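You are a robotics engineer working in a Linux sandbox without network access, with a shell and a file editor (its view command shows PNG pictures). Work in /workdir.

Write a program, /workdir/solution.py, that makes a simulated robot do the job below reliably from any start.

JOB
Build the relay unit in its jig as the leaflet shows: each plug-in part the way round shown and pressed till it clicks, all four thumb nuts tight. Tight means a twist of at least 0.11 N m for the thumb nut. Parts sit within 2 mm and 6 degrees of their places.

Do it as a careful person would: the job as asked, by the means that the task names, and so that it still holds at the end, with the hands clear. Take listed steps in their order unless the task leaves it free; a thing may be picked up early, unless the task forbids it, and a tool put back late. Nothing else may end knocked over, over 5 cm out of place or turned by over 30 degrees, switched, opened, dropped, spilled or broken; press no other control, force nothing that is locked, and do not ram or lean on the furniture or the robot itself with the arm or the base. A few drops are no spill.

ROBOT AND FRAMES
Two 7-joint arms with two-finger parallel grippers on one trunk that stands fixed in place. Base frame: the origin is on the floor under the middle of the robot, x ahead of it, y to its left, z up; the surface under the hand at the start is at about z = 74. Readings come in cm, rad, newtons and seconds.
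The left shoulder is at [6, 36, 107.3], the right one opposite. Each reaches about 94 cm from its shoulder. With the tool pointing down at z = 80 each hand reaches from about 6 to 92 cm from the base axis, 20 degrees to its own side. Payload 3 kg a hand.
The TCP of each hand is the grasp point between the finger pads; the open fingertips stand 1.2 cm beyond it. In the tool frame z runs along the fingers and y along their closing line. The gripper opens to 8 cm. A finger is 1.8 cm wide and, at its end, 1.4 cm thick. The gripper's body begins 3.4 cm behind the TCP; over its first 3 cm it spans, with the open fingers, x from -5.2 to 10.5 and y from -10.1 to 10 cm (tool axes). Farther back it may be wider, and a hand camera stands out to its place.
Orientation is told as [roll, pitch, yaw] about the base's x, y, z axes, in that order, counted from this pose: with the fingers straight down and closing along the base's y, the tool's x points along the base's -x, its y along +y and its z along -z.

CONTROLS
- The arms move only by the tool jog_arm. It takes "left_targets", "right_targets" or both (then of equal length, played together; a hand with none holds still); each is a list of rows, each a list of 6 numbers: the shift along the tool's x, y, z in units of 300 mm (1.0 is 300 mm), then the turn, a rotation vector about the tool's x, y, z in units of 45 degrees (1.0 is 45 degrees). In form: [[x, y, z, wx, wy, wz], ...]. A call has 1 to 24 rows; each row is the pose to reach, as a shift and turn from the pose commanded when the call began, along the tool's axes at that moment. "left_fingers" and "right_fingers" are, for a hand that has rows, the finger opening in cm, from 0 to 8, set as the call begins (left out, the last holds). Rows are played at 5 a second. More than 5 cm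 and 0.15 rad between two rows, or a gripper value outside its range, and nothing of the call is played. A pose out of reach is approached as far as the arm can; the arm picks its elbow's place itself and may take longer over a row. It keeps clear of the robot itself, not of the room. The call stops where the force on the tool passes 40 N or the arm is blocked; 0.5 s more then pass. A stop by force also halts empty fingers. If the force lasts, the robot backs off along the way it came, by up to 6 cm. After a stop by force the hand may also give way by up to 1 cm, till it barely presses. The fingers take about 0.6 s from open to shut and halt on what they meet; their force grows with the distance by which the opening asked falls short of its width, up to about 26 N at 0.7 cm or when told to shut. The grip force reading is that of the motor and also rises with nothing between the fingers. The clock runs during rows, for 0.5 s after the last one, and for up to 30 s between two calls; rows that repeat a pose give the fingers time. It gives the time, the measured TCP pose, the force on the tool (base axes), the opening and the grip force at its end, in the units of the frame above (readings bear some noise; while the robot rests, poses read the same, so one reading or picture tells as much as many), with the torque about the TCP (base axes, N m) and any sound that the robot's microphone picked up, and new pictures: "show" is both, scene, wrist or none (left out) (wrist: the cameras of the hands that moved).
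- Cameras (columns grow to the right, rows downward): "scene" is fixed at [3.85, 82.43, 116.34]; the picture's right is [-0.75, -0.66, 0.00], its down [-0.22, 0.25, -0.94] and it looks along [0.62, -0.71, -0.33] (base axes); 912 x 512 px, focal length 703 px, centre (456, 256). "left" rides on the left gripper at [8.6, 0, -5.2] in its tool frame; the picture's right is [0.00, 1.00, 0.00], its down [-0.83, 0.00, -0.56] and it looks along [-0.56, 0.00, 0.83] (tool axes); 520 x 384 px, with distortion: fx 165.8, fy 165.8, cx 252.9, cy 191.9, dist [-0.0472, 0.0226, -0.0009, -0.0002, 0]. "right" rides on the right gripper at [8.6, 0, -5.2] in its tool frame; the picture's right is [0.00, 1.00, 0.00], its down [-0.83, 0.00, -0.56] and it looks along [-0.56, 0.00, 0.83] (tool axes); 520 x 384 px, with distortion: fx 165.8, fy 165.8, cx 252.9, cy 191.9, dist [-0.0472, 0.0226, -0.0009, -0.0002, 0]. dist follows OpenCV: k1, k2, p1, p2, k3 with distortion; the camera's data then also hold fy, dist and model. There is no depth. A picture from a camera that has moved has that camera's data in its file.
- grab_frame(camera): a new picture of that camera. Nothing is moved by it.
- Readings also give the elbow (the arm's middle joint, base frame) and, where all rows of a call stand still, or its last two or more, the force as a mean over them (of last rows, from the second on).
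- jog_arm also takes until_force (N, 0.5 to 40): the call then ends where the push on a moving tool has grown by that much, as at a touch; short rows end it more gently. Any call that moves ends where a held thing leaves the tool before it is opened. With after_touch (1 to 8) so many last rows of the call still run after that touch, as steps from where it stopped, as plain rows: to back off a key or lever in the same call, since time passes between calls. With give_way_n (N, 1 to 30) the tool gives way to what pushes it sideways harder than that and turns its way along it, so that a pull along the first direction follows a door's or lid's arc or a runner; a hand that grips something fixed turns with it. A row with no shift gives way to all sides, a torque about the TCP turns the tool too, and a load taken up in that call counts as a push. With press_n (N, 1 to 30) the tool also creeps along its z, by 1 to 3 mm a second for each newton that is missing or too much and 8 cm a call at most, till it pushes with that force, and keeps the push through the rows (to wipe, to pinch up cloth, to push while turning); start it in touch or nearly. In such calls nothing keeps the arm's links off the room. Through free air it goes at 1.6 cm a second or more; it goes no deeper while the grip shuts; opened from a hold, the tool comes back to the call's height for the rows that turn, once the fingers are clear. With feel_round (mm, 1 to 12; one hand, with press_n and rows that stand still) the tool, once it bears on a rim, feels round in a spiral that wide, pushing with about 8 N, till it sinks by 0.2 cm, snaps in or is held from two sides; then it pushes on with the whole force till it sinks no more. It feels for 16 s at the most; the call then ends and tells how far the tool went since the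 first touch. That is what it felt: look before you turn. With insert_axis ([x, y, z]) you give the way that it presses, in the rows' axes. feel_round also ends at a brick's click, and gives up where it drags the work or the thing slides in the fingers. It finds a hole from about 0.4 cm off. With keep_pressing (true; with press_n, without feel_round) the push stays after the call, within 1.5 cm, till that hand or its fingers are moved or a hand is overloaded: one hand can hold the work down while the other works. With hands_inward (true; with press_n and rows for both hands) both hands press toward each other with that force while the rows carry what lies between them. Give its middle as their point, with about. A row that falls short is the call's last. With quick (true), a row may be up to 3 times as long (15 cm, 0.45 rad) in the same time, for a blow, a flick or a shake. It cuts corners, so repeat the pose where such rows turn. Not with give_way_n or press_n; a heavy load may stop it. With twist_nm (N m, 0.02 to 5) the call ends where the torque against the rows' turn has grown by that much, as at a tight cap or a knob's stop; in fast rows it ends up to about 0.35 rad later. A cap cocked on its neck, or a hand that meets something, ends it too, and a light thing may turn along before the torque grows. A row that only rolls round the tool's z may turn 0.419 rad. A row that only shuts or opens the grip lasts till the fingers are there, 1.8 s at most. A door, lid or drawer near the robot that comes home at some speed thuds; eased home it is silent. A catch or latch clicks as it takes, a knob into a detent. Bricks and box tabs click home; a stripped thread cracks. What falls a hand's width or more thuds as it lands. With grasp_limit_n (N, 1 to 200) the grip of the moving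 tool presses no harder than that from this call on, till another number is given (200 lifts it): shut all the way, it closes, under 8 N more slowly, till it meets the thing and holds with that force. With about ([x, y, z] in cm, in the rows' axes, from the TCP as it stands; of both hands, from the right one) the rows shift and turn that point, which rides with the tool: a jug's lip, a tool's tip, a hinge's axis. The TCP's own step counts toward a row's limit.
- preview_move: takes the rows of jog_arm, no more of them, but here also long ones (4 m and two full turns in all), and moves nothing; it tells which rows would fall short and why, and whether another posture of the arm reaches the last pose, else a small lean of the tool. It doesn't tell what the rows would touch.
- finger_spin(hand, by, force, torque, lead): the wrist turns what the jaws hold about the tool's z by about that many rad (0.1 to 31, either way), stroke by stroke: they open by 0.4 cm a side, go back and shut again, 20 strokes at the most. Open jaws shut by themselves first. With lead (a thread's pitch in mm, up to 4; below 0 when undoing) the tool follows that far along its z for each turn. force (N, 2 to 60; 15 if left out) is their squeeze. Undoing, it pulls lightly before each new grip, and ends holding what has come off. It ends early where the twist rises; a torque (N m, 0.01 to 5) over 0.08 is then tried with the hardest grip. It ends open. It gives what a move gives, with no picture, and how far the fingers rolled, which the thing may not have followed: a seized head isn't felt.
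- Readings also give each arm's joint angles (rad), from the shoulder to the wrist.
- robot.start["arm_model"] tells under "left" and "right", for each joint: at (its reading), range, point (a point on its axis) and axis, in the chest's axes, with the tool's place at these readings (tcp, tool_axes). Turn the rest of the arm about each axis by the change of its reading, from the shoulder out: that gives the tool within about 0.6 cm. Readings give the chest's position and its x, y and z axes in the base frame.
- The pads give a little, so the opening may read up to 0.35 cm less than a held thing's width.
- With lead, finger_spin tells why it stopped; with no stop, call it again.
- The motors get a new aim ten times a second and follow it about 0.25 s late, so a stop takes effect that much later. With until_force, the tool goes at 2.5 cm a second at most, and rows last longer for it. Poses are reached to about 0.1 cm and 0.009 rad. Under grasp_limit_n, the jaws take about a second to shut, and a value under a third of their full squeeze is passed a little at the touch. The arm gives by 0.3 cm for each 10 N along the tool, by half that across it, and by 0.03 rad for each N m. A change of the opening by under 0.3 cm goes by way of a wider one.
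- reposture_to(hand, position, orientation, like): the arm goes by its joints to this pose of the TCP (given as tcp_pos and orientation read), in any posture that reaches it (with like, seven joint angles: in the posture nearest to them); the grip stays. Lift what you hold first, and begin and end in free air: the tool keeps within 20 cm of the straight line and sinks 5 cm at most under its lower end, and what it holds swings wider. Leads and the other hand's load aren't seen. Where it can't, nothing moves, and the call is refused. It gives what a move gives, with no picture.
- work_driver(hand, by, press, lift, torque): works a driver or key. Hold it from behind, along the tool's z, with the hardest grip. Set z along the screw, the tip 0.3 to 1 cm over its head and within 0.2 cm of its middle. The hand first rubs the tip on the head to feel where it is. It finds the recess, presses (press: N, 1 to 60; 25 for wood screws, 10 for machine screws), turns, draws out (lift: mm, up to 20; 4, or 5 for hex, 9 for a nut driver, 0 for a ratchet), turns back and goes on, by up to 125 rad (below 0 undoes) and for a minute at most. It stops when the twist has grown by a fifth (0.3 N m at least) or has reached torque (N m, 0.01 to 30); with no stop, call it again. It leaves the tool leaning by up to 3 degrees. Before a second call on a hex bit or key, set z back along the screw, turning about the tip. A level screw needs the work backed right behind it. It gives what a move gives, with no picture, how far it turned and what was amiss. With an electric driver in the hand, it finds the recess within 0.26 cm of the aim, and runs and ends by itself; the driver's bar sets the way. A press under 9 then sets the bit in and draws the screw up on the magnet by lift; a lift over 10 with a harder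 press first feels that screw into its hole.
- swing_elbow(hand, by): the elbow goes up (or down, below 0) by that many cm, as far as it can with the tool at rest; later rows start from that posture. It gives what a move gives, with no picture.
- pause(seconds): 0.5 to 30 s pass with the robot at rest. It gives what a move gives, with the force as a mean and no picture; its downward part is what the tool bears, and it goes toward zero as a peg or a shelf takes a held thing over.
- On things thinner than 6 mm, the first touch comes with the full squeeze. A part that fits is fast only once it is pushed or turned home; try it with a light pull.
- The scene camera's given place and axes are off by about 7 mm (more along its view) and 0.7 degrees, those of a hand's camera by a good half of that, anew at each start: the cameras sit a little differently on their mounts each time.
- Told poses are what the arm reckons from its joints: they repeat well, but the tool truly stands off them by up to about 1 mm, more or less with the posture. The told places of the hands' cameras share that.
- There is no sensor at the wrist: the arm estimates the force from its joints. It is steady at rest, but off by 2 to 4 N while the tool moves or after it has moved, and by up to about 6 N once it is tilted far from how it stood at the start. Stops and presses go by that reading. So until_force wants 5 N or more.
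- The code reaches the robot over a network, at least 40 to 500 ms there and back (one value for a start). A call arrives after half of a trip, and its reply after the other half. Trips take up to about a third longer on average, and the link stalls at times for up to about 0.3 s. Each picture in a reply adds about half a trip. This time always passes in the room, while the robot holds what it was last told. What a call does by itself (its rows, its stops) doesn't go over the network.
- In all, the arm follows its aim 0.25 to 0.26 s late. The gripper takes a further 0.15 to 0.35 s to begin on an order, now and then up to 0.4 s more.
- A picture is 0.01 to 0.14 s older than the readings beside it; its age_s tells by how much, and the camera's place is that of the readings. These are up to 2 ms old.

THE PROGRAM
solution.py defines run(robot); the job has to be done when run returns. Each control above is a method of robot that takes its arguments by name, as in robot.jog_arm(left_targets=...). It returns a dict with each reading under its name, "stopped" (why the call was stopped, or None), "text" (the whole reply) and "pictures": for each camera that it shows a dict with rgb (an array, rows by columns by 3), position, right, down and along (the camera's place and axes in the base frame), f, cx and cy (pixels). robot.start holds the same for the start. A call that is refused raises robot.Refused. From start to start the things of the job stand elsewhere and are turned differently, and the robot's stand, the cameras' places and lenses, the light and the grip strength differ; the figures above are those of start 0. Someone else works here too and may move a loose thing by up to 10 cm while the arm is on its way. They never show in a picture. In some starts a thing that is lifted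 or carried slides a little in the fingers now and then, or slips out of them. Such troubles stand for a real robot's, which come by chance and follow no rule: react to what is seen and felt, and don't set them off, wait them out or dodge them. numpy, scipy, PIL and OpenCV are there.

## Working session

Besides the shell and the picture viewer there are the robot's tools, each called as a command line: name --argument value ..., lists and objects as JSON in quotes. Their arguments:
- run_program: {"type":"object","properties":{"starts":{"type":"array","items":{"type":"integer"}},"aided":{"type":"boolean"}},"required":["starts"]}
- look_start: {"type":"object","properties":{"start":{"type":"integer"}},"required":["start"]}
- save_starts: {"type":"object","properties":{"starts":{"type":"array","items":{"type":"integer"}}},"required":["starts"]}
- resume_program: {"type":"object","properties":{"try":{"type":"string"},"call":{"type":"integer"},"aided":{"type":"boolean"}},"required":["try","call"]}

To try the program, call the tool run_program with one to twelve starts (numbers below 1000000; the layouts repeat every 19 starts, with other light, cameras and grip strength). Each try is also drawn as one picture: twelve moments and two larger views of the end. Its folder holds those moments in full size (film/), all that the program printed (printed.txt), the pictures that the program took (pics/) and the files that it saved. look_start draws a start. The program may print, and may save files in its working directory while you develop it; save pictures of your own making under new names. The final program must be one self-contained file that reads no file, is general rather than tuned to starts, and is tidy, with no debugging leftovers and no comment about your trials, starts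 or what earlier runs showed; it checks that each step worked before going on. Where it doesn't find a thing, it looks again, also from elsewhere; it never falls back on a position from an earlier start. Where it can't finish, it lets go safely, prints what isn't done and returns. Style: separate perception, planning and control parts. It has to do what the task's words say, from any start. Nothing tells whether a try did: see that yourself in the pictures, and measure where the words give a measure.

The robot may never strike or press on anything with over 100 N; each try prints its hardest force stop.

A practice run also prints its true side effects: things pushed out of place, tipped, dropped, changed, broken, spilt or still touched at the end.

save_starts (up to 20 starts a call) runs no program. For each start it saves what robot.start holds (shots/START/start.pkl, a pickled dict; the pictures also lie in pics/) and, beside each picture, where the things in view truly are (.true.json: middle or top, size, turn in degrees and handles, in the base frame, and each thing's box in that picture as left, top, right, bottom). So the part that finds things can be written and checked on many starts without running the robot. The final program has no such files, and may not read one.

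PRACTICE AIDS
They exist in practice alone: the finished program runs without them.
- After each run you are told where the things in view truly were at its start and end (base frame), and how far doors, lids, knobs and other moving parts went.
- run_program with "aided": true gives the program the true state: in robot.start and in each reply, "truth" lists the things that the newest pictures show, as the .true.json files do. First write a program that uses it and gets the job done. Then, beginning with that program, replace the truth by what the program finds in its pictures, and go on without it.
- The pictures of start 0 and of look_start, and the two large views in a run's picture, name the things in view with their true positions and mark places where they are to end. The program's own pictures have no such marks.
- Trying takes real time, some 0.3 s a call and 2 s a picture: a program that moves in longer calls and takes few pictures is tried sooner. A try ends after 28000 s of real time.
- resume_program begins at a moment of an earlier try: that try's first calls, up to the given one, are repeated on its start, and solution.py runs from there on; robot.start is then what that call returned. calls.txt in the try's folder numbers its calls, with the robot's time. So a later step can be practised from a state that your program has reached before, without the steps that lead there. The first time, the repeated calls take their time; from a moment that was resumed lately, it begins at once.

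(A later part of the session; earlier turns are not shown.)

```bash
cd /workdir && wc -l src/*.py dev/*.py && cat dev/mk.py dev/hook.py
```

```text
   230 src/a_geometry.py
   145 src/b_catalogue.py
   248 src/c_views.py
   298 src/d_finding.py
    95 src/e_scene.py
   148 src/f_planning.py
   249 src/g_grips.py
   153 src/h_control.py
   282 src/i_skills.py
   134 src/j_job.py
    44 dev/ba.py
     6 dev/ed.py
    23 dev/geo.py
    71 dev/hook.py
    74 dev/lib.py
    32 dev/m_all.py
    23 dev/m_jig.py
    28 dev/m_parts.py
    30 dev/m_shapes.py
    13 dev/map.py
     7 dev/mk.py
     9 dev/mkcal.py
     7 dev/mont.py
    11 dev/show.py
    20 dev/t_find.py
    13 dev/t_hand.py
    21 dev/t_plan.py
    48 dev/x2.py
    25 dev/x3.py
    23 dev/x4.py
    37 dev/xlib.py
  2547 total
"""usage: mk.py [until=KIND] [state=runs/X:call] [extra=file]"""
import sys,glob,base64
c=dict(a.split('=') for a in sys.argv[1:])
if 'state' in c:
    r,n=c['state'].split(':'); c['call']=int(n); c['state']=base64.b64encode(open('/workdir/runs/%s/v/state%s.pkl'%(r,n),'rb').read()).decode()
s=''.join(open(f).read() for f in sorted(glob.glob('/workdir/src/*.py')))+'\nCONFIG=%r\n'%c+open('/workdir/dev/hook.py').read()+(open(c['extra']).read() if 'extra' in c else '')
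compile(s,'solution.py','exec'); open('/workdir/solution.py','w').write(s)


# ---- development hooks
import pickle, time, os, traceback, base64
LOG=open('log.txt','w'); T00=time.time(); STATE=dict(n=0,views=0,t=0)
def log(*a): LOG.write(' '.join(map(str,a))+'\n'); LOG.flush()
_print=print
def print(*a):
    log('!!',*a)
    if not str(a[0]).startswith('Setback'): _print(*a)
np.set_printoptions(precision=2,suppress=True,linewidth=200)
def deg(s): return np.r_[s[:3],np.degrees(s[3:])].round(2)
def wrap(owner,name,after=None,before=None):
    f=owner[name] if isinstance(owner,dict) else getattr(owner,name)
    def g(*a,**k):
        pre=before(*a,**k) if before else None
        r=f(*a,**k)
        if after: after(r,pre,*a,**k)
        return r
    g.__name__=name
    owner.__setitem__(name,g) if isinstance(owner,dict) else setattr(owner,name,g)
def _call(r,pre,link,control,**k):
    STATE['n']+=1
    if r.get('truth'): STATE['truth']=r['truth']
    if control=='preview_move' and 'short' in r['text']: log('   #%d preview'%STATE['n'],r['text'][r['text'].find('('):][:110],link.readings[('left' if 'left_targets' in k else 'right')+'_joint angles'])
    if control in('grab_frame','preview_move'): return
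    s=k.get('hand') or ('left' if 'left_targets' in k else 'right'); STATE['t']=r.get('time_s')
    log('   #%d t%.0f %s %s'%(STATE['n'],r.get('time_s',0),control[:6],s[0]),len(k.get(s+'_targets',())),{a:(round(b,2) if isinstance(b,float) else b) for a,b in k.items() if 'targets' not in a and a not in('hand','insert_axis')} or '',r.get(s+'_tcp_pos'),'F',r.get(s+'_force'),'Mz',r.get(s+'_moment',[0]*3)[2],'w',r.get(s+'_gripper_width'),r.get(s+'_finger_force'),r['stopped'] or '',r.get('heard',''),r.get('fingers rolled',''),*[l for l in r['text'].splitlines() if 'felt' in l or 'reach' in l or 'touch' in l])
wrap(Link,'call',_call)
os.makedirs('v',exist_ok=True)
def scene_state(sc): return sc and (sc.jig,sc.leaflet,[(p.kind.name,p.pose,p.seat) for p in sc.parts],[(p.kind.name,p.pose,p.seat) for p in sc.lost])
def _look(v,pre,cam,scene=None):
    v.id=STATE['views']; STATE['views']+=1
    pickle.dump((dict(v.__dict__),scene_state(scene),STATE.get('truth')),open('v/%03d.pkl'%v.id,'wb'))
wrap(Camera,'look',_look)
def _adv(job,kind):
    pickle.dump((scene_state(job.scene),{s:(c.mount,c.offsets,c.gains,c.arm.bias,c.arm.aim) for s,c in job.cameras.items()}),open('v/state%d.pkl'%STATE['n'],'wb'))
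    log('== %s after call %d, t %.0f real %.0f'%(kind.name,STATE['n'],STATE['t'],time.time()-T00))
wrap(Job,'advance',None,_adv)
def _plan(t,t0,sc,R,parts):
    log('  PLAN',*(('NONE',[(p.middle,round(lean(p.pose))) for p in parts]) if t is None else (t.side,t.part.kind.name,t.part.middle,'lean %.0f'%lean(t.part.pose),'->',t.seat[:2] if t.seat else ('STAGE',t.goal[:2,3],round(lean(t.goal))),'cost %.1f depth %.2f w %.2f'%(t.cost,t.grip.depth,t.grip.width),'tilts',[round(180-lean(q@t.grip.tool)) for q in (t.part.pose,t.goal)])),'%.0fs'%(time.time()-t0))
wrap(globals(),'plan_transfer',_plan,lambda *a:time.time())
def _rec(s,pre,views,kind,spot,anchor,others,hints=()):
    if len(hints): log('  confirm v',[v.id for v in views],'q%.2f s%.2f'%(s.quality,s.support),deg(step_between(hints[0],s.pose)),carry(s.pose,kind.shape.middle),'lean %.0f'%lean(s.pose),'mark %.2f'%mark_contrast(views,kind,s.pose,others))
wrap(globals(),'recognise',_rec)
wrap(globals(),'fit_in_hand',lambda f,pre,v,kind,held,*a:log('  inhand v%d s%.2f'%(v.id,f.support),deg(step_between(shift(),f.pose@inverse(held))),'origin moved',(f.pose-held)[:3,3]))
wrap(Scene,'seat_pose',lambda P,pre,sc,views,part,seat:log('  seat',deg(step_between(sc.jig@shift(*seat),P))))
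wrap(Scene,'discover',lambda r,pre,sc,views,around=None:log('  discover',[v.id for v in views],[(p.kind.name,p.middle.round(1).tolist(),round(lean(p.pose))) for p in sc.parts[pre:]],'missing',[k.name for k in BUILD_ORDER if sc.missing(k)]),lambda sc,*a:len(sc.parts))
def _seated(r,pre,sc,views,part):
    f=fit_pose(views,*part.placed,(5,3,2,1.5),stiffness_of(.15,2),sc.things(part)); log('  SEATED',r,[v.id for v in views],'s%.2f'%f.support,deg(step_between(part.pose,f.pose)))
wrap(Scene,'shows_seated',_seated)
wrap(Handling,'start_nut',lambda r,pre,h,goal,target:log('  nut on',r,'at',deg(step_between(goal,h.arm.tool@h.hand.held))))
wrap(Handling,'press_home',lambda r,pre,h,goal,target:log('  home',r,'at',deg(step_between(goal,h.arm.tool@h.hand.held))))
wrap(globals(),'calibrate',lambda r,pre,*a:log('  cal',deg(step_between(shift(),r[0])),deg(step_between(shift(),r[1]))))
_run=run
def run(robot):
    try:
        if CONFIG.get('until'): 
            f=Job.fit_all; names=[k.name for k in BUILD_ORDER]
            Job.fit_all=lambda job,kind:f(job,kind) if names.index(kind.name)<=names.index(CONFIG['until']) else None
        if CONFIG.get('state'):
            def survey(job):
                (j,l,P,L),cams=pickle.loads(base64.b64decode(CONFIG['state'])); K={k.name:k for k in BUILD_ORDER}
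                sc=job.scene=Scene(j); sc.leaflet=l; sc.parts,sc.lost=([Part(K[n],p,s) for n,p,s in Q] for Q in (P,L)); STATE['n']=CONFIG['call']
                for s,c in job.cameras.items(): c.mount,c.offsets,c.gains,c.arm.bias,c.arm.aim=cams[s]
                job.hands={s:Hand(c,sc) for s,c in job.cameras.items()}
            Job.survey=survey
        _run(robot)
    except Exception:
        log(traceback.format_exc()); raise
    log('END real %.0f'%(time.time()-T00))
```

```bash
cd /workdir && cat src/h_control.py src/i_skills.py src/j_job.py
```

```text
# =============================================================================================
# Control
# =============================================================================================

ROW_UNITS = np.array([30, 30, 30, np.pi / 4, np.pi / 4, np.pi / 4])
MOST_ROWS = 24
USUAL_JOINTS = [-0.5, -0.3, 0.0, 2.5, 0.0, 0.9, -0.5]
NUT_TORQUE, THREAD_LEAD = 0.16, 0.8


class Setback(Exception):
    """A step did not go as planned; it may be tried again after a fresh look."""


class Link:
    """The calls to the robot, its newest readings, and the sounds that it has heard."""

    def __init__(self, robot):
        self.robot, self.readings, self.sounds = robot, dict(robot.start), []

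    def call(self, control, **arguments):
        try:
            reply = getattr(self.robot, control)(**arguments)
        except self.robot.Refused as refusal:
            raise Setback(f'{control} was refused: {refusal}') from refusal
        self.readings.update(reply)
        self.sounds += [line for line in reply['text'].splitlines() if line.startswith('heard')]
        return reply


class Arm:
    """Moves one hand to poses in the base frame. Its bias makes it agree with the other arm."""

    def __init__(self, link, side):
        self.link, self.side = link, side
        self.reach, self.bias = Reach(side, link.readings), np.zeros(3)
        self.aim = self.tool

    def reading(self, name):
        return np.array(self.link.readings[f'{self.side}_{name}'])

    @property
    def tool(self):
        rotation = Rotation.from_euler('xyz', self.reading('orientation')).as_matrix()
        return pose(rotation, self.reading('tcp_pos') + self.bias) @ DOWN

    @property
    def opening(self):
        return float(self.reading('gripper_width'))

    def add_bias(self, offset):
        self.bias, self.aim = self.bias + offset, shift(*offset) @ self.aim

    def play(self, poses, opening=None, **options):
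        """One call through the poses; keeps track of the pose that the robot is commanded to."""
        rows = [(step_between(self.aim, each) / ROW_UNITS).tolist() for each in poses]
        if opening is not None:
            options[f'{self.side}_fingers'] = float(np.clip(opening, 0, 8))
        reply = self.link.call('jog_arm', **{f'{self.side}_targets': rows}, **options)
        miss = step_between(poses[-1], self.tool)
        if reply['stopped'] or 'press_n' in options or length(miss[:3]) > 0.5 or length(miss[3:]) > 0.03:
            self.aim = self.tool
        else:
            drift = min(1.0, 0.25 + separation(self.aim, poses[-1])[0] / 25)
            self.aim = poses[-1] @ from_step(miss * np.repeat([drift, 0.3], 3))
        return reply

    def follow(self, poses, opening=None, settle=1):
        """Moves through the poses, and raises if the hand doesn't get there."""
        poses = [*poses, *[poses[-1]] * settle]
        for first in range(0, len(poses), MOST_ROWS):
            batch = poses[first:first + MOST_ROWS]
            reply = self.play(batch, opening)
            distance, angle = separation(self.tool, batch[-1])
            if reply['stopped'] or distance > 0.9 or angle > 3:
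                raise Setback(f'the {self.side} hand fell short: {reply["stopped"] or "out of reach"}')

    def line(self, goal, stride):
        step = step_between(self.aim, goal)
        count = int(np.ceil(max(length(step[:3]) / stride, length(step[3:]) / 0.1, 1)))
        return [self.aim @ from_step(step * (k + 1) / count) for k in range(count)]

    def move(self, goal, stride=1.5, opening=None, settle=1):
        self.follow(self.line(goal, stride), opening, settle)

    def travel(self, corners, stride, opening=None):
        """Follows a route, setting off and arriving gently."""
        steps = [corners[0], *along_path(corners, stride, 0.13)]
        if len(steps) > 2:
            steps = [steps[0], 0.6 * steps[0] + 0.4 * steps[1], *steps[1:-1],
                     0.4 * steps[-2] + 0.6 * steps[-1], steps[-1]]
        self.follow([from_coordinates(values) for values in steps[1:] or steps], opening, settle=2)

    def can_travel(self, corners):
        """Asks the robot whether the arm, from its present posture, can follow a route."""
        steps, rows = along_path(corners, 2, 0.08) or corners, [np.zeros(6)]
        for index in np.unique(np.linspace(0, len(steps) - 1, MOST_ROWS).round().astype(int)):
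            step = step_between(self.aim, from_coordinates(steps[index]))
            long_way = np.r_[step[:3], step[3:] - 2 * np.pi * unit(step[3:])]
            rows.append(min((step, long_way), key=lambda row: length(row - rows[-1])))
        reply = self.link.call('preview_move', **{f'{self.side}_targets': (rows[1:] / ROW_UNITS).tolist()})
        return 'fall short' not in reply['text']

    def is_contorted(self):
        return abs(self.reading('joint angles')[[2, 4]]).max() > 0.7

    def unwind_to(self, tool):
        """Goes to a pose by the joints, into the usual posture with the elbow up."""
        orientation = Rotation.from_matrix((tool @ DOWN)[:3, :3]).as_euler('xyz')
        self.link.call('reposture_to', hand=self.side, position=(tool[:3, 3] - self.bias).tolist(),
                       orientation=orientation.tolist(), like=USUAL_JOINTS)
        self.aim = self.tool

    def swing_to(self, goal):
        """Goes straight to a pose through air that is known to be free."""
        self.travel([self.reach.coordinates(tool) for tool in (self.aim, goal)], 4.5)

    def set_fingers(self, opening, **options):
        self.play([self.aim], opening, **options)

    def feel(self, goal, force, stride=0.3):
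        """Moves towards a pose till something pushes back; tells whether something did."""
        poses = self.line(goal, stride)
        return any(self.play(poses[first:first + MOST_ROWS], until_force=force)['stopped']
                   for first in range(0, len(poses), MOST_ROWS))

    def feel_round(self, force):
        """Presses down and feels round for the hole under what the hand holds."""
        self.play([self.aim] * 3, press_n=force, feel_round=4, insert_axis=(-self.aim[2, :3]).tolist())

    def spin(self, angle):
        """Turns a nut on by up to so many rad; tells whether it got tight."""
        reply = self.link.call('finger_spin', hand=self.side, by=angle, force=15, torque=NUT_TORQUE, lead=THREAD_LEAD)
        self.aim = self.tool
        return 'torque' in (reply['stopped'] or '')


class Camera:
    """Takes pictures with one hand's camera."""

    def __init__(self, arm):
        self.arm, self.mount, self.offsets, self.gains = arm, np.eye(4), [], np.ones(3, np.float32)

    def look(self, scene=None):
        arm = self.arm
        picture = arm.link.call('grab_frame', camera=arm.side)['pictures'][arm.side]
        self.offsets.append(picture['position'] + arm.bias - (arm.tool @ HAND_CAMERA)[:3, 3])
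        view = View(picture, arm.side, arm.opening, np.mean(self.offsets, 0) - arm.bias, self.mount)
        if scene:
            view.gains = self.gains = mat_gains(view, scene.bench, scene.things(), self.gains)
        return view


CLUTTER_HEIGHT = 5.3


def rest_pose(arm):
    return shift(38, 58 * arm.reach.sign, 102) @ DOWN


class Hand:
    """An arm and its camera at work in the scene, keeping clear of what is in it."""

    def __init__(self, camera, scene):
        self.arm, self.camera, self.scene = camera.arm, camera, scene
        self.part, self.held = None, None

    def clearance(self, *more):
        return Clearance(self.arm.reach, [*self.scene.things(self.part), *more])

    def try_to_go(self, goal, opening=None, low=False, then=()):
        """Takes a free way to a pose from which the arm can go on to the poses in then, if there is one.

        Unless low, the way also passes over any loose part whose place is not known.
        """
        arm, clearance, widest = self.arm, self.clearance(), max(opening or 0, self.arm.opening)
        if widest > arm.opening + 0.1 and clearance.of_fingers(arm.aim, widest) < 0.5:
            arm.move(shift(z=4) @ arm.aim)
        load = self.part and Bulk([(self.part.kind.shape, self.held)])
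        points = np.vstack([bulk.points for bulk in (HAND_BULK, finger_bulk(round(widest, 1)), load) if bulk])
        droop = -min((points @ tool[2, :3]).min() for tool in (arm.aim, goal))
        height = 0 if low else self.scene.bench[2, 3] + CLUTTER_HEIGHT + droop
        for route in itertools.islice(clearance.routes(arm.aim, goal, opening or widest, load, height), 4):
            if arm.can_travel([*route, *map(arm.reach.coordinates, then)]):
                arm.travel(route, 4.5 if load is None else 1.8 if self.part.kind.is_plate else 3.0, opening)
                return True
        return False

    def go(self, goal, opening=None, low=False, then=()):
        """Goes to a pose; where the arm's posture is in the way, by way of its resting place."""
        if not self.try_to_go(goal, opening, low, then):
            self.park()
            if not self.try_to_go(goal, opening, False, then):
                raise Setback(f'the {self.arm.side} hand finds no free way')

    def park(self):
        arm, rest = self.arm, rest_pose(self.arm)
        if separation(arm.aim, rest)[0] > 2 and not self.try_to_go(rest):
            with contextlib.suppress(Setback):
                arm.move(shift(z=rest[2, 3] - arm.aim[2, 3]) @ arm.aim, 3)
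            arm.unwind_to(rest)
        if arm.is_contorted():
            arm.unwind_to(rest)

    def look(self):
        return self.camera.look(self.scene)

    def look_at(self, point, distance, yaw, pitch):
        """A picture of a point from about the wished direction, or None if the camera can't get there."""
        clutter = BENCH_TOP, self.scene.bench @ shift(z=CLUTTER_HEIGHT - 1)
        viewpoints = itertools.islice(self.clearance(clutter).viewpoints(point, distance, yaw, pitch), 5)
        return self.look() if any(self.try_to_go(tool, 8.0) for tool in viewpoints) else None

    def look_round(self, point, distance):
        """Pictures of a point from three sides."""
        views = [self.look_at(point, distance, -self.arm.reach.sign * yaw, pitch)
                 for yaw, pitch in ((-30, 10), (30, 32), (110, 10))]
        return [view for view in views if view]

    def aim_for(self, tool, view):
        """The command that brings the tool to a pose, allowing for how far it stood off at the picture."""
        return tool @ inverse(view.tool) @ self.arm.aim

    def holds(self):
        return self.arm.opening > 0.3

    def check_hold(self):
        if not self.holds():
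            raise Setback(f'the {self.part.kind.name} slipped out of the fingers')

    def look_at_load(self):
        """Takes a picture and finds in it how the part sits in the fingers."""
        self.check_hold()
        view = self.look()
        fit = fit_in_hand(view, self.part.kind, self.held, self.scene.things(self.part))
        self.held = fit.pose if fit.support > 0.4 else self.held
        self.part.pose = view.tool @ self.held
        return view

    def let_go(self, depth=1.5):
        """Opens just enough to free the part, and draws back from it."""
        arm = self.arm
        if self.part:
            self.part.pose, self.part = arm.tool @ self.held, None
        arm.set_fingers(arm.opening + RELEASE_SLACK + 0.05)
        arm.move(arm.aim @ shift(z=-depth - 2), 1.0, settle=2)


class Handling:
    """Carries out one transfer, and checks each of its steps."""

    def __init__(self, hand, transfer):
        self.hand, self.arm, self.scene, self.transfer = hand, hand.arm, hand.scene, transfer
        self.part, self.kind, self.grip = transfer.part, transfer.part.kind, transfer.grip
        self.origin, self.working_at = self.part.pose, None

    def planner(self):
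        return TransferPlanner(self.arm.reach, self.scene, self.part)

    def run(self):
        self.working_at = self.origin @ self.grip.tool
        self.reach_round(self.close_look())
        stud = self.kind is THUMB_NUT and self.scene.seat_under(self.part)
        if stud:
            self.tighten()
            self.check_seated(nearest_twin(self.kind, self.scene.jig @ shift(*stud), self.part.pose), stud)
            return
        self.grasp()
        self.working_at = self.transfer.goal @ self.grip.tool
        if self.transfer.seat is None:
            self.set_down(self.transfer.goal)
        else:
            self.check_seated(self.fit(), self.transfer.seat)

    def close_look(self):
        """Hovers over the part and makes sure of its pose. Gives the picture taken from there."""
        hand, part, grip = self.hand, self.part, self.grip
        opening, clearance = self.planner().opening_for(grip), hand.clearance()
        hover = part.pose @ grip.tool @ shift(z=-grip.depth - 2)
        sides = [shift(z=3) @ hover @ shift(*offset)
                 for offset in ((-7, 0, 0), (-3, 6, 0), (-3, -6, 0), (0, 6, -4), (0, -6, -4), (-5, 0, -5))]
        sides = [tool for tool in sides if clearance.of_all(tool, opening) > 1.0]
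        views = []
        for tool in sides:
            if len(views) < (1 if lean(part.pose) < 4 else 3) and hand.try_to_go(tool, opening, bool(views)):
                views.append(hand.look())
        hand.go(hover, opening, bool(views), then=[part.pose @ grip.tool])
        views.append(hand.look())
        if not self.scene.confirm(views, part):
            raise Setback(f'the {self.kind.name} is no longer where it was')
        distance, angle = separation(self.origin @ grip.tool, part.pose @ grip.tool)
        if distance > 1.0 or angle > 12 or not np.isfinite(self.planner().pick_cost(grip, slack=0.08)):
            raise Setback(f'the {self.kind.name} lies otherwise than it seemed')
        self.origin = part.pose
        return views[-1]

    def reach_round(self, view):
        """Brings the open fingers down round the part."""
        arm, grip = self.arm, self.grip
        target = self.hand.aim_for(self.part.pose @ grip.tool, view)
        arm.move(target @ shift(z=-grip.depth - 0.6), opening=self.planner().opening_for(grip))
        if arm.feel(target, 8) and separation(arm.tool, target)[0] > 0.25:
            arm.move(target @ shift(z=-grip.depth - 2))
            raise Setback(f'the fingers met something beside the {self.kind.name}')

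    def grasp(self):
        hand, arm, grip = self.hand, self.arm, self.grip
        arm.set_fingers(0)
        if not hand.holds() or grip.is_square and abs(arm.opening + 0.08 - grip.width) > 0.35:
            arm.set_fingers(max(arm.opening, grip.width))
            hand.let_go(grip.depth)
            raise Setback(f'the fingers did not close squarely on the {self.kind.name}')
        miss = step_between(arm.tool, self.part.pose @ grip.tool)
        hand.part, hand.held = self.part, from_step(miss * [1, 0, 1, 0, 1, 0]) @ inverse(grip.tool)
        hand.held[1, 3] -= carry(hand.held, self.kind.handle.centre)[1]
        self.lift()
        hand.check_hold()

    def lift(self):
        """Lifts the part straight up, and right off the studs if it is among them."""
        jig, bulk = self.scene.jig, Bulk([(self.kind.shape, self.hand.held)])
        rise = jig[2, 3] + STUD_HEIGHT + 0.7 - carry(self.arm.tool, bulk.points)[:, 2].min()
        is_over_jig = (abs(carry(inverse(jig), self.arm.tool[:3, 3])[:2]) < JIG.high[:2]).all()
        self.arm.move(shift(z=max(rise, 2) if is_over_jig else 3.5) @ self.arm.aim, 0.9)

    def set_down(self, goal):
        """Lowers the held part onto the bench and lets go of it."""
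        hand, arm = self.hand, self.arm
        tool, ground = goal @ inverse(hand.held), Bulk([(self.kind.shape, goal)]).low[2]
        hand.go(shift(z=2.5) @ tool, then=[tool])
        view = hand.look_at_load() if self.grip.is_square else hand.look()
        too_low = ground - Bulk([(self.kind.shape, tool @ hand.held)]).low[2]
        target = hand.aim_for(tool, view)
        arm.move(shift(z=max(too_low, 0) + (0.6 if self.grip.is_square else 1.2)) @ target, 1.0)
        arm.feel(shift(z=-0.1) @ target, 5, 0.12)
        hand.let_go(self.grip.depth)

    def line_up(self):
        """Brings the part to just above its socket or stud. Gives the seat's pose and the command for it."""
        hand, part = self.hand, self.part
        for height in (0.5, 0.25):
            view = hand.look_at_load()
            goal = nearest_twin(self.kind, self.scene.seat_pose([view], part, self.transfer.seat), part.pose)
            tool = goal @ inverse(hand.held)
            if not np.isfinite(self.planner().put_cost(tool, self.arm.opening, slack=0.2)):
                raise Setback(f'the {self.kind.name} has slid too far in the fingers')
            target = hand.aim_for(tool, view)
            above = shift(z=self.arm.aim[2, 3] - target[2, 3]) @ target
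            if separation(above, self.arm.aim)[0] > 0.3:
                self.arm.move(above, 1.0)
            self.arm.move(shift(z=self.kind.entry + height) @ target, 1.0, settle=2)
        return goal, target

    def height_over(self, goal):
        return (self.arm.tool @ self.hand.held)[2, 3] - goal[2, 3]

    def press_home(self, goal, target):
        """Pushes the part down into its seat; tells whether it got there."""
        arm, sounds = self.arm, self.arm.link.sounds
        sounds.clear()

        def is_home():
            return any('snap' in sound or 'click' in sound for sound in sounds) if self.kind.clicks \
                else self.height_over(goal) < 0.2

        arm.feel(shift(z=max(self.kind.entry - 1.2, -0.5)) @ target, 6, 0.15)
        if self.kind.entry - 1.0 > self.height_over(goal) > 0.2:
            arm.feel(shift(z=-0.3) @ target, 7)
        if not is_home():
            arm.feel_round(18 if self.kind.clicks else 5)
        return is_home()

    def start_nut(self, goal, target):
        """Sets the nut on the tip of its stud; tells whether it sank onto it."""
        self.arm.feel(target, 5, 0.12)
        if self.height_over(goal) > self.kind.entry - 0.1:
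            self.arm.feel_round(4)
        return self.height_over(goal) < self.kind.entry - 0.1

    def tighten(self):
        self.hand.part = None
        try:
            is_tight = any(self.arm.spin(18) for _ in range(4))
        finally:
            self.hand.let_go(self.grip.depth)
        if not is_tight:
            raise Setback('the thumb nut did not get tight')

    def fit(self):
        """Puts the held part into its seat and lets go of it. Gives the seat's pose."""
        hand, kind = self.hand, self.kind
        height = kind.entry + (2.8 if kind.clicks else 2)
        tool = self.transfer.goal @ inverse(hand.held)
        hand.go(shift(z=height) @ tool, then=[tool])
        for _ in range(3):
            goal, target = self.line_up()
            if kind is THUMB_NUT and self.start_nut(goal, target):
                self.tighten()
                return goal
            if kind is not THUMB_NUT and self.press_home(goal, target):
                hand.let_go(self.grip.depth)
                return goal
            self.arm.move(shift(z=target[2, 3] + height - self.arm.aim[2, 3]) @ self.arm.aim, 0.7, settle=2)
        raise Setback(f'the {kind.name} does not go into its seat')

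    def check_seated(self, goal, seat):
        """Counts the part as fitted if it clicked home, or if the pictures show it in its seat."""
        self.part.pose = goal
        if not (self.kind.clicks or self.scene.shows_seated([self.hand.look()], self.part)
                or self.scene.shows_seated(self.hand.look_round(self.part.middle, 16), self.part)):
            self.scene.lose(self.part)
            raise Setback(f'the {self.kind.name} does not show in its seat')
        self.scene.mark_fitted(self.part, seat)

    def recover(self):
        """After a setback: stands a part that is still held on the bench, or notes where it was lost."""
        hand = self.hand
        if hand.part is None:
            return
        self.arm.set_fingers(0)
        self.part.pose = self.arm.tool @ hand.held
        if not hand.holds():
            hand.part = None
            self.scene.lose(self.part)
            return
        self.lift()
        planner, grip = self.planner(), Grip(inverse(hand.held), self.arm.opening, self.grip.depth, 0)
        rests = [shift(), self.origin, DOWN @ hand.held][not self.grip.is_square:]
        goals = (planner.set_down(planner.free_spots(self.kind.shape.radius + 3), grip, pose(rest[:3, :3]))[1]
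                 for rest in rests)
        goal = next((each for each in goals if each is not None), self.origin)
        self.working_at = goal @ grip.tool
        self.set_down(goal)


# =============================================================================================
# The job
# =============================================================================================

TABLE_HEIGHT = 74.0
OVERVIEWS = [shift(56, 10, 106) @ turn(Y, 15) @ DOWN, shift(60, -4, 104) @ turn(Y, 22) @ DOWN,
             shift(58, 22, 110) @ turn(Z, -30) @ turn(Y, 10) @ DOWN]
# For the right hand, and mirrored for the left: point on the bench, distance, yaw and pitch of the tool.
JIG_SHOTS = [(0, 0, 22, 0, -5), (0, 4, 22, 130, 20), (0, 3, 22, -50, 25)]
BENCH_SHOTS = [(8, -22, 26, 40, 30), (32, -18, 26, 100, 20), (30, 20, 26, 0, 15), (42, 2, 26, 20, 25)]
CLOSER_SHOTS = [(x, y, 19, yaw, 25) for x, ys, yaw in (
    (4, (-28, -14, 0, 12), 70), (18, (26, 12, -4, -20, -32), -20), (32, (-28, -12, 4, 20), 60), (46, (24, 6, -12, -28), 0))
    for y in ys]


class Job:
    """Finds the things, and fits one kind of part after another."""

    def __init__(self, robot):
        link = Link(robot)
        self.cameras = {side: Camera(Arm(link, side)) for side in ('left', 'right')}
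        self.scene, self.hands = None, {}

    def hand(self, side):
        """The hand of one side, with the other one out of its way."""
        for other in self.hands.values():
            if other.arm.side != side:
                other.park()
        return self.hands[side]

    def find_workplace(self):
        """Finds the jig and the leaflet from high above. Gives the picture that shows them."""
        camera, other = self.cameras['left'], self.cameras['right'].arm
        other.swing_to(rest_pose(other))
        for tool in OVERVIEWS:
            camera.arm.swing_to(tool)
            view = camera.look()
            fit = find_jig([view], TABLE_HEIGHT)
            if fit.support > LIKELY:
                self.scene = Scene(fit.pose)
                view.gains = mat_gains(view, self.scene.bench, self.scene.things(), view.gains)
                self.scene.leaflet = find_leaflet([view], self.scene.bench, [])
                self.hands = {side: Hand(each, self.scene) for side, each in self.cameras.items()}
                return view
        raise Setback('the jig is nowhere to be seen')

    def shoot(self, side, shots):
        hand = self.hand(side)
        mirror = -hand.arm.reach.sign
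        views = [hand.look_at(carry(self.scene.bench, (mirror * x, y, 1)), distance, mirror * yaw, pitch)
                 for x, y, distance, yaw, pitch in shots]
        return [view for view in views if view]

    def survey(self):
        """Looks over the whole bench, sets both cameras true on the jig, and finds the parts."""
        overview = self.find_workplace()
        views = [overview, *(view for side in self.hands for view in self.shoot(side, JIG_SHOTS + BENCH_SHOTS))]
        jigs = {}
        for side, camera in self.cameras.items():
            camera.mount, jigs[side] = calibrate([view for view in views if view.side == side], self.scene.jig)
        self.scene.anchor(np.mean(list(jigs.values()), 0))
        for side, camera in self.cameras.items():
            camera.arm.add_bias(self.scene.jig[:3, 3] - jigs[side][:3, 3])
        for view in views:
            view.move_by(self.cameras[view.side].arm.bias)
        self.scene.leaflet = find_leaflet([overview], self.scene.bench, [])
        self.scene.discover(views)

    def search(self, kind):
        """Looks for parts where they were lost and then, if one is needed now, all over the bench."""
        scene = self.scene
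        while scene.lost:
            part = scene.lost.pop()
            point = np.r_[part.middle[:2], scene.bench[2, 3] + 1]
            for distance in (20, 28):
                if scene.missing(part.kind):
                    hand = self.hand('left' if point[1] > 0 else 'right')
                    scene.discover(hand.look_round(point, distance), point)
        for shots, side in itertools.product((JIG_SHOTS + BENCH_SHOTS, CLOSER_SHOTS), self.hands):
            if not scene.loose(kind):
                scene.discover(self.shoot(side, shots))

    def advance(self, kind):
        """Makes one move towards fitting a part of this kind. Tells whether there was one to make."""
        self.search(kind)
        reaches = [hand.arm.reach for hand in self.hands.values()]
        transfer = self.scene.loose(kind) and plan_transfer(self.scene, reaches, self.scene.loose(kind))
        if not transfer:
            for part in self.scene.loose(kind):
                self.scene.lose(part)
            self.scene.mishaps.clear()
            return False
        handling = Handling(self.hand(transfer.side), transfer)
        for step in (handling.run, *[handling.recover] * 4):
            try:
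                step()
            except Setback as setback:
                print(f'Setback: {setback}.')
                self.scene.mishaps.append((transfer.side, handling.working_at))
        return True

    def fit_all(self, kind):
        dead_ends = 0
        for _ in range(10 + 6 * len(kind.seats)):
            if self.scene.open_seats(kind) and dead_ends < 3:
                try:
                    dead_ends += not self.advance(kind)
                except Setback as setback:
                    print(f'Setback: {setback}.')
        if self.scene.open_seats(kind):
            raise Setback(f'a {kind.name} could not be fitted')

    def left_to_do(self):
        counts = {kind.name: len(self.scene.open_seats(kind) if self.scene else kind.seats) for kind in BUILD_ORDER}
        return ', '.join(f'{count} x {name}' for name, count in counts.items() if count)

    def stand_clear(self):
        for hand in self.hands.values():
            with contextlib.suppress(Setback):
                hand.park()


def run(robot):
    job = Job(robot)
    try:
        job.survey()
        for kind in BUILD_ORDER:
            job.fit_all(kind)
        print('The relay unit is built.')
    except Setback as setback:
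        print(f'Stopped: {setback}. Not fitted: {job.left_to_do()}.')
    job.stand_clear()
```

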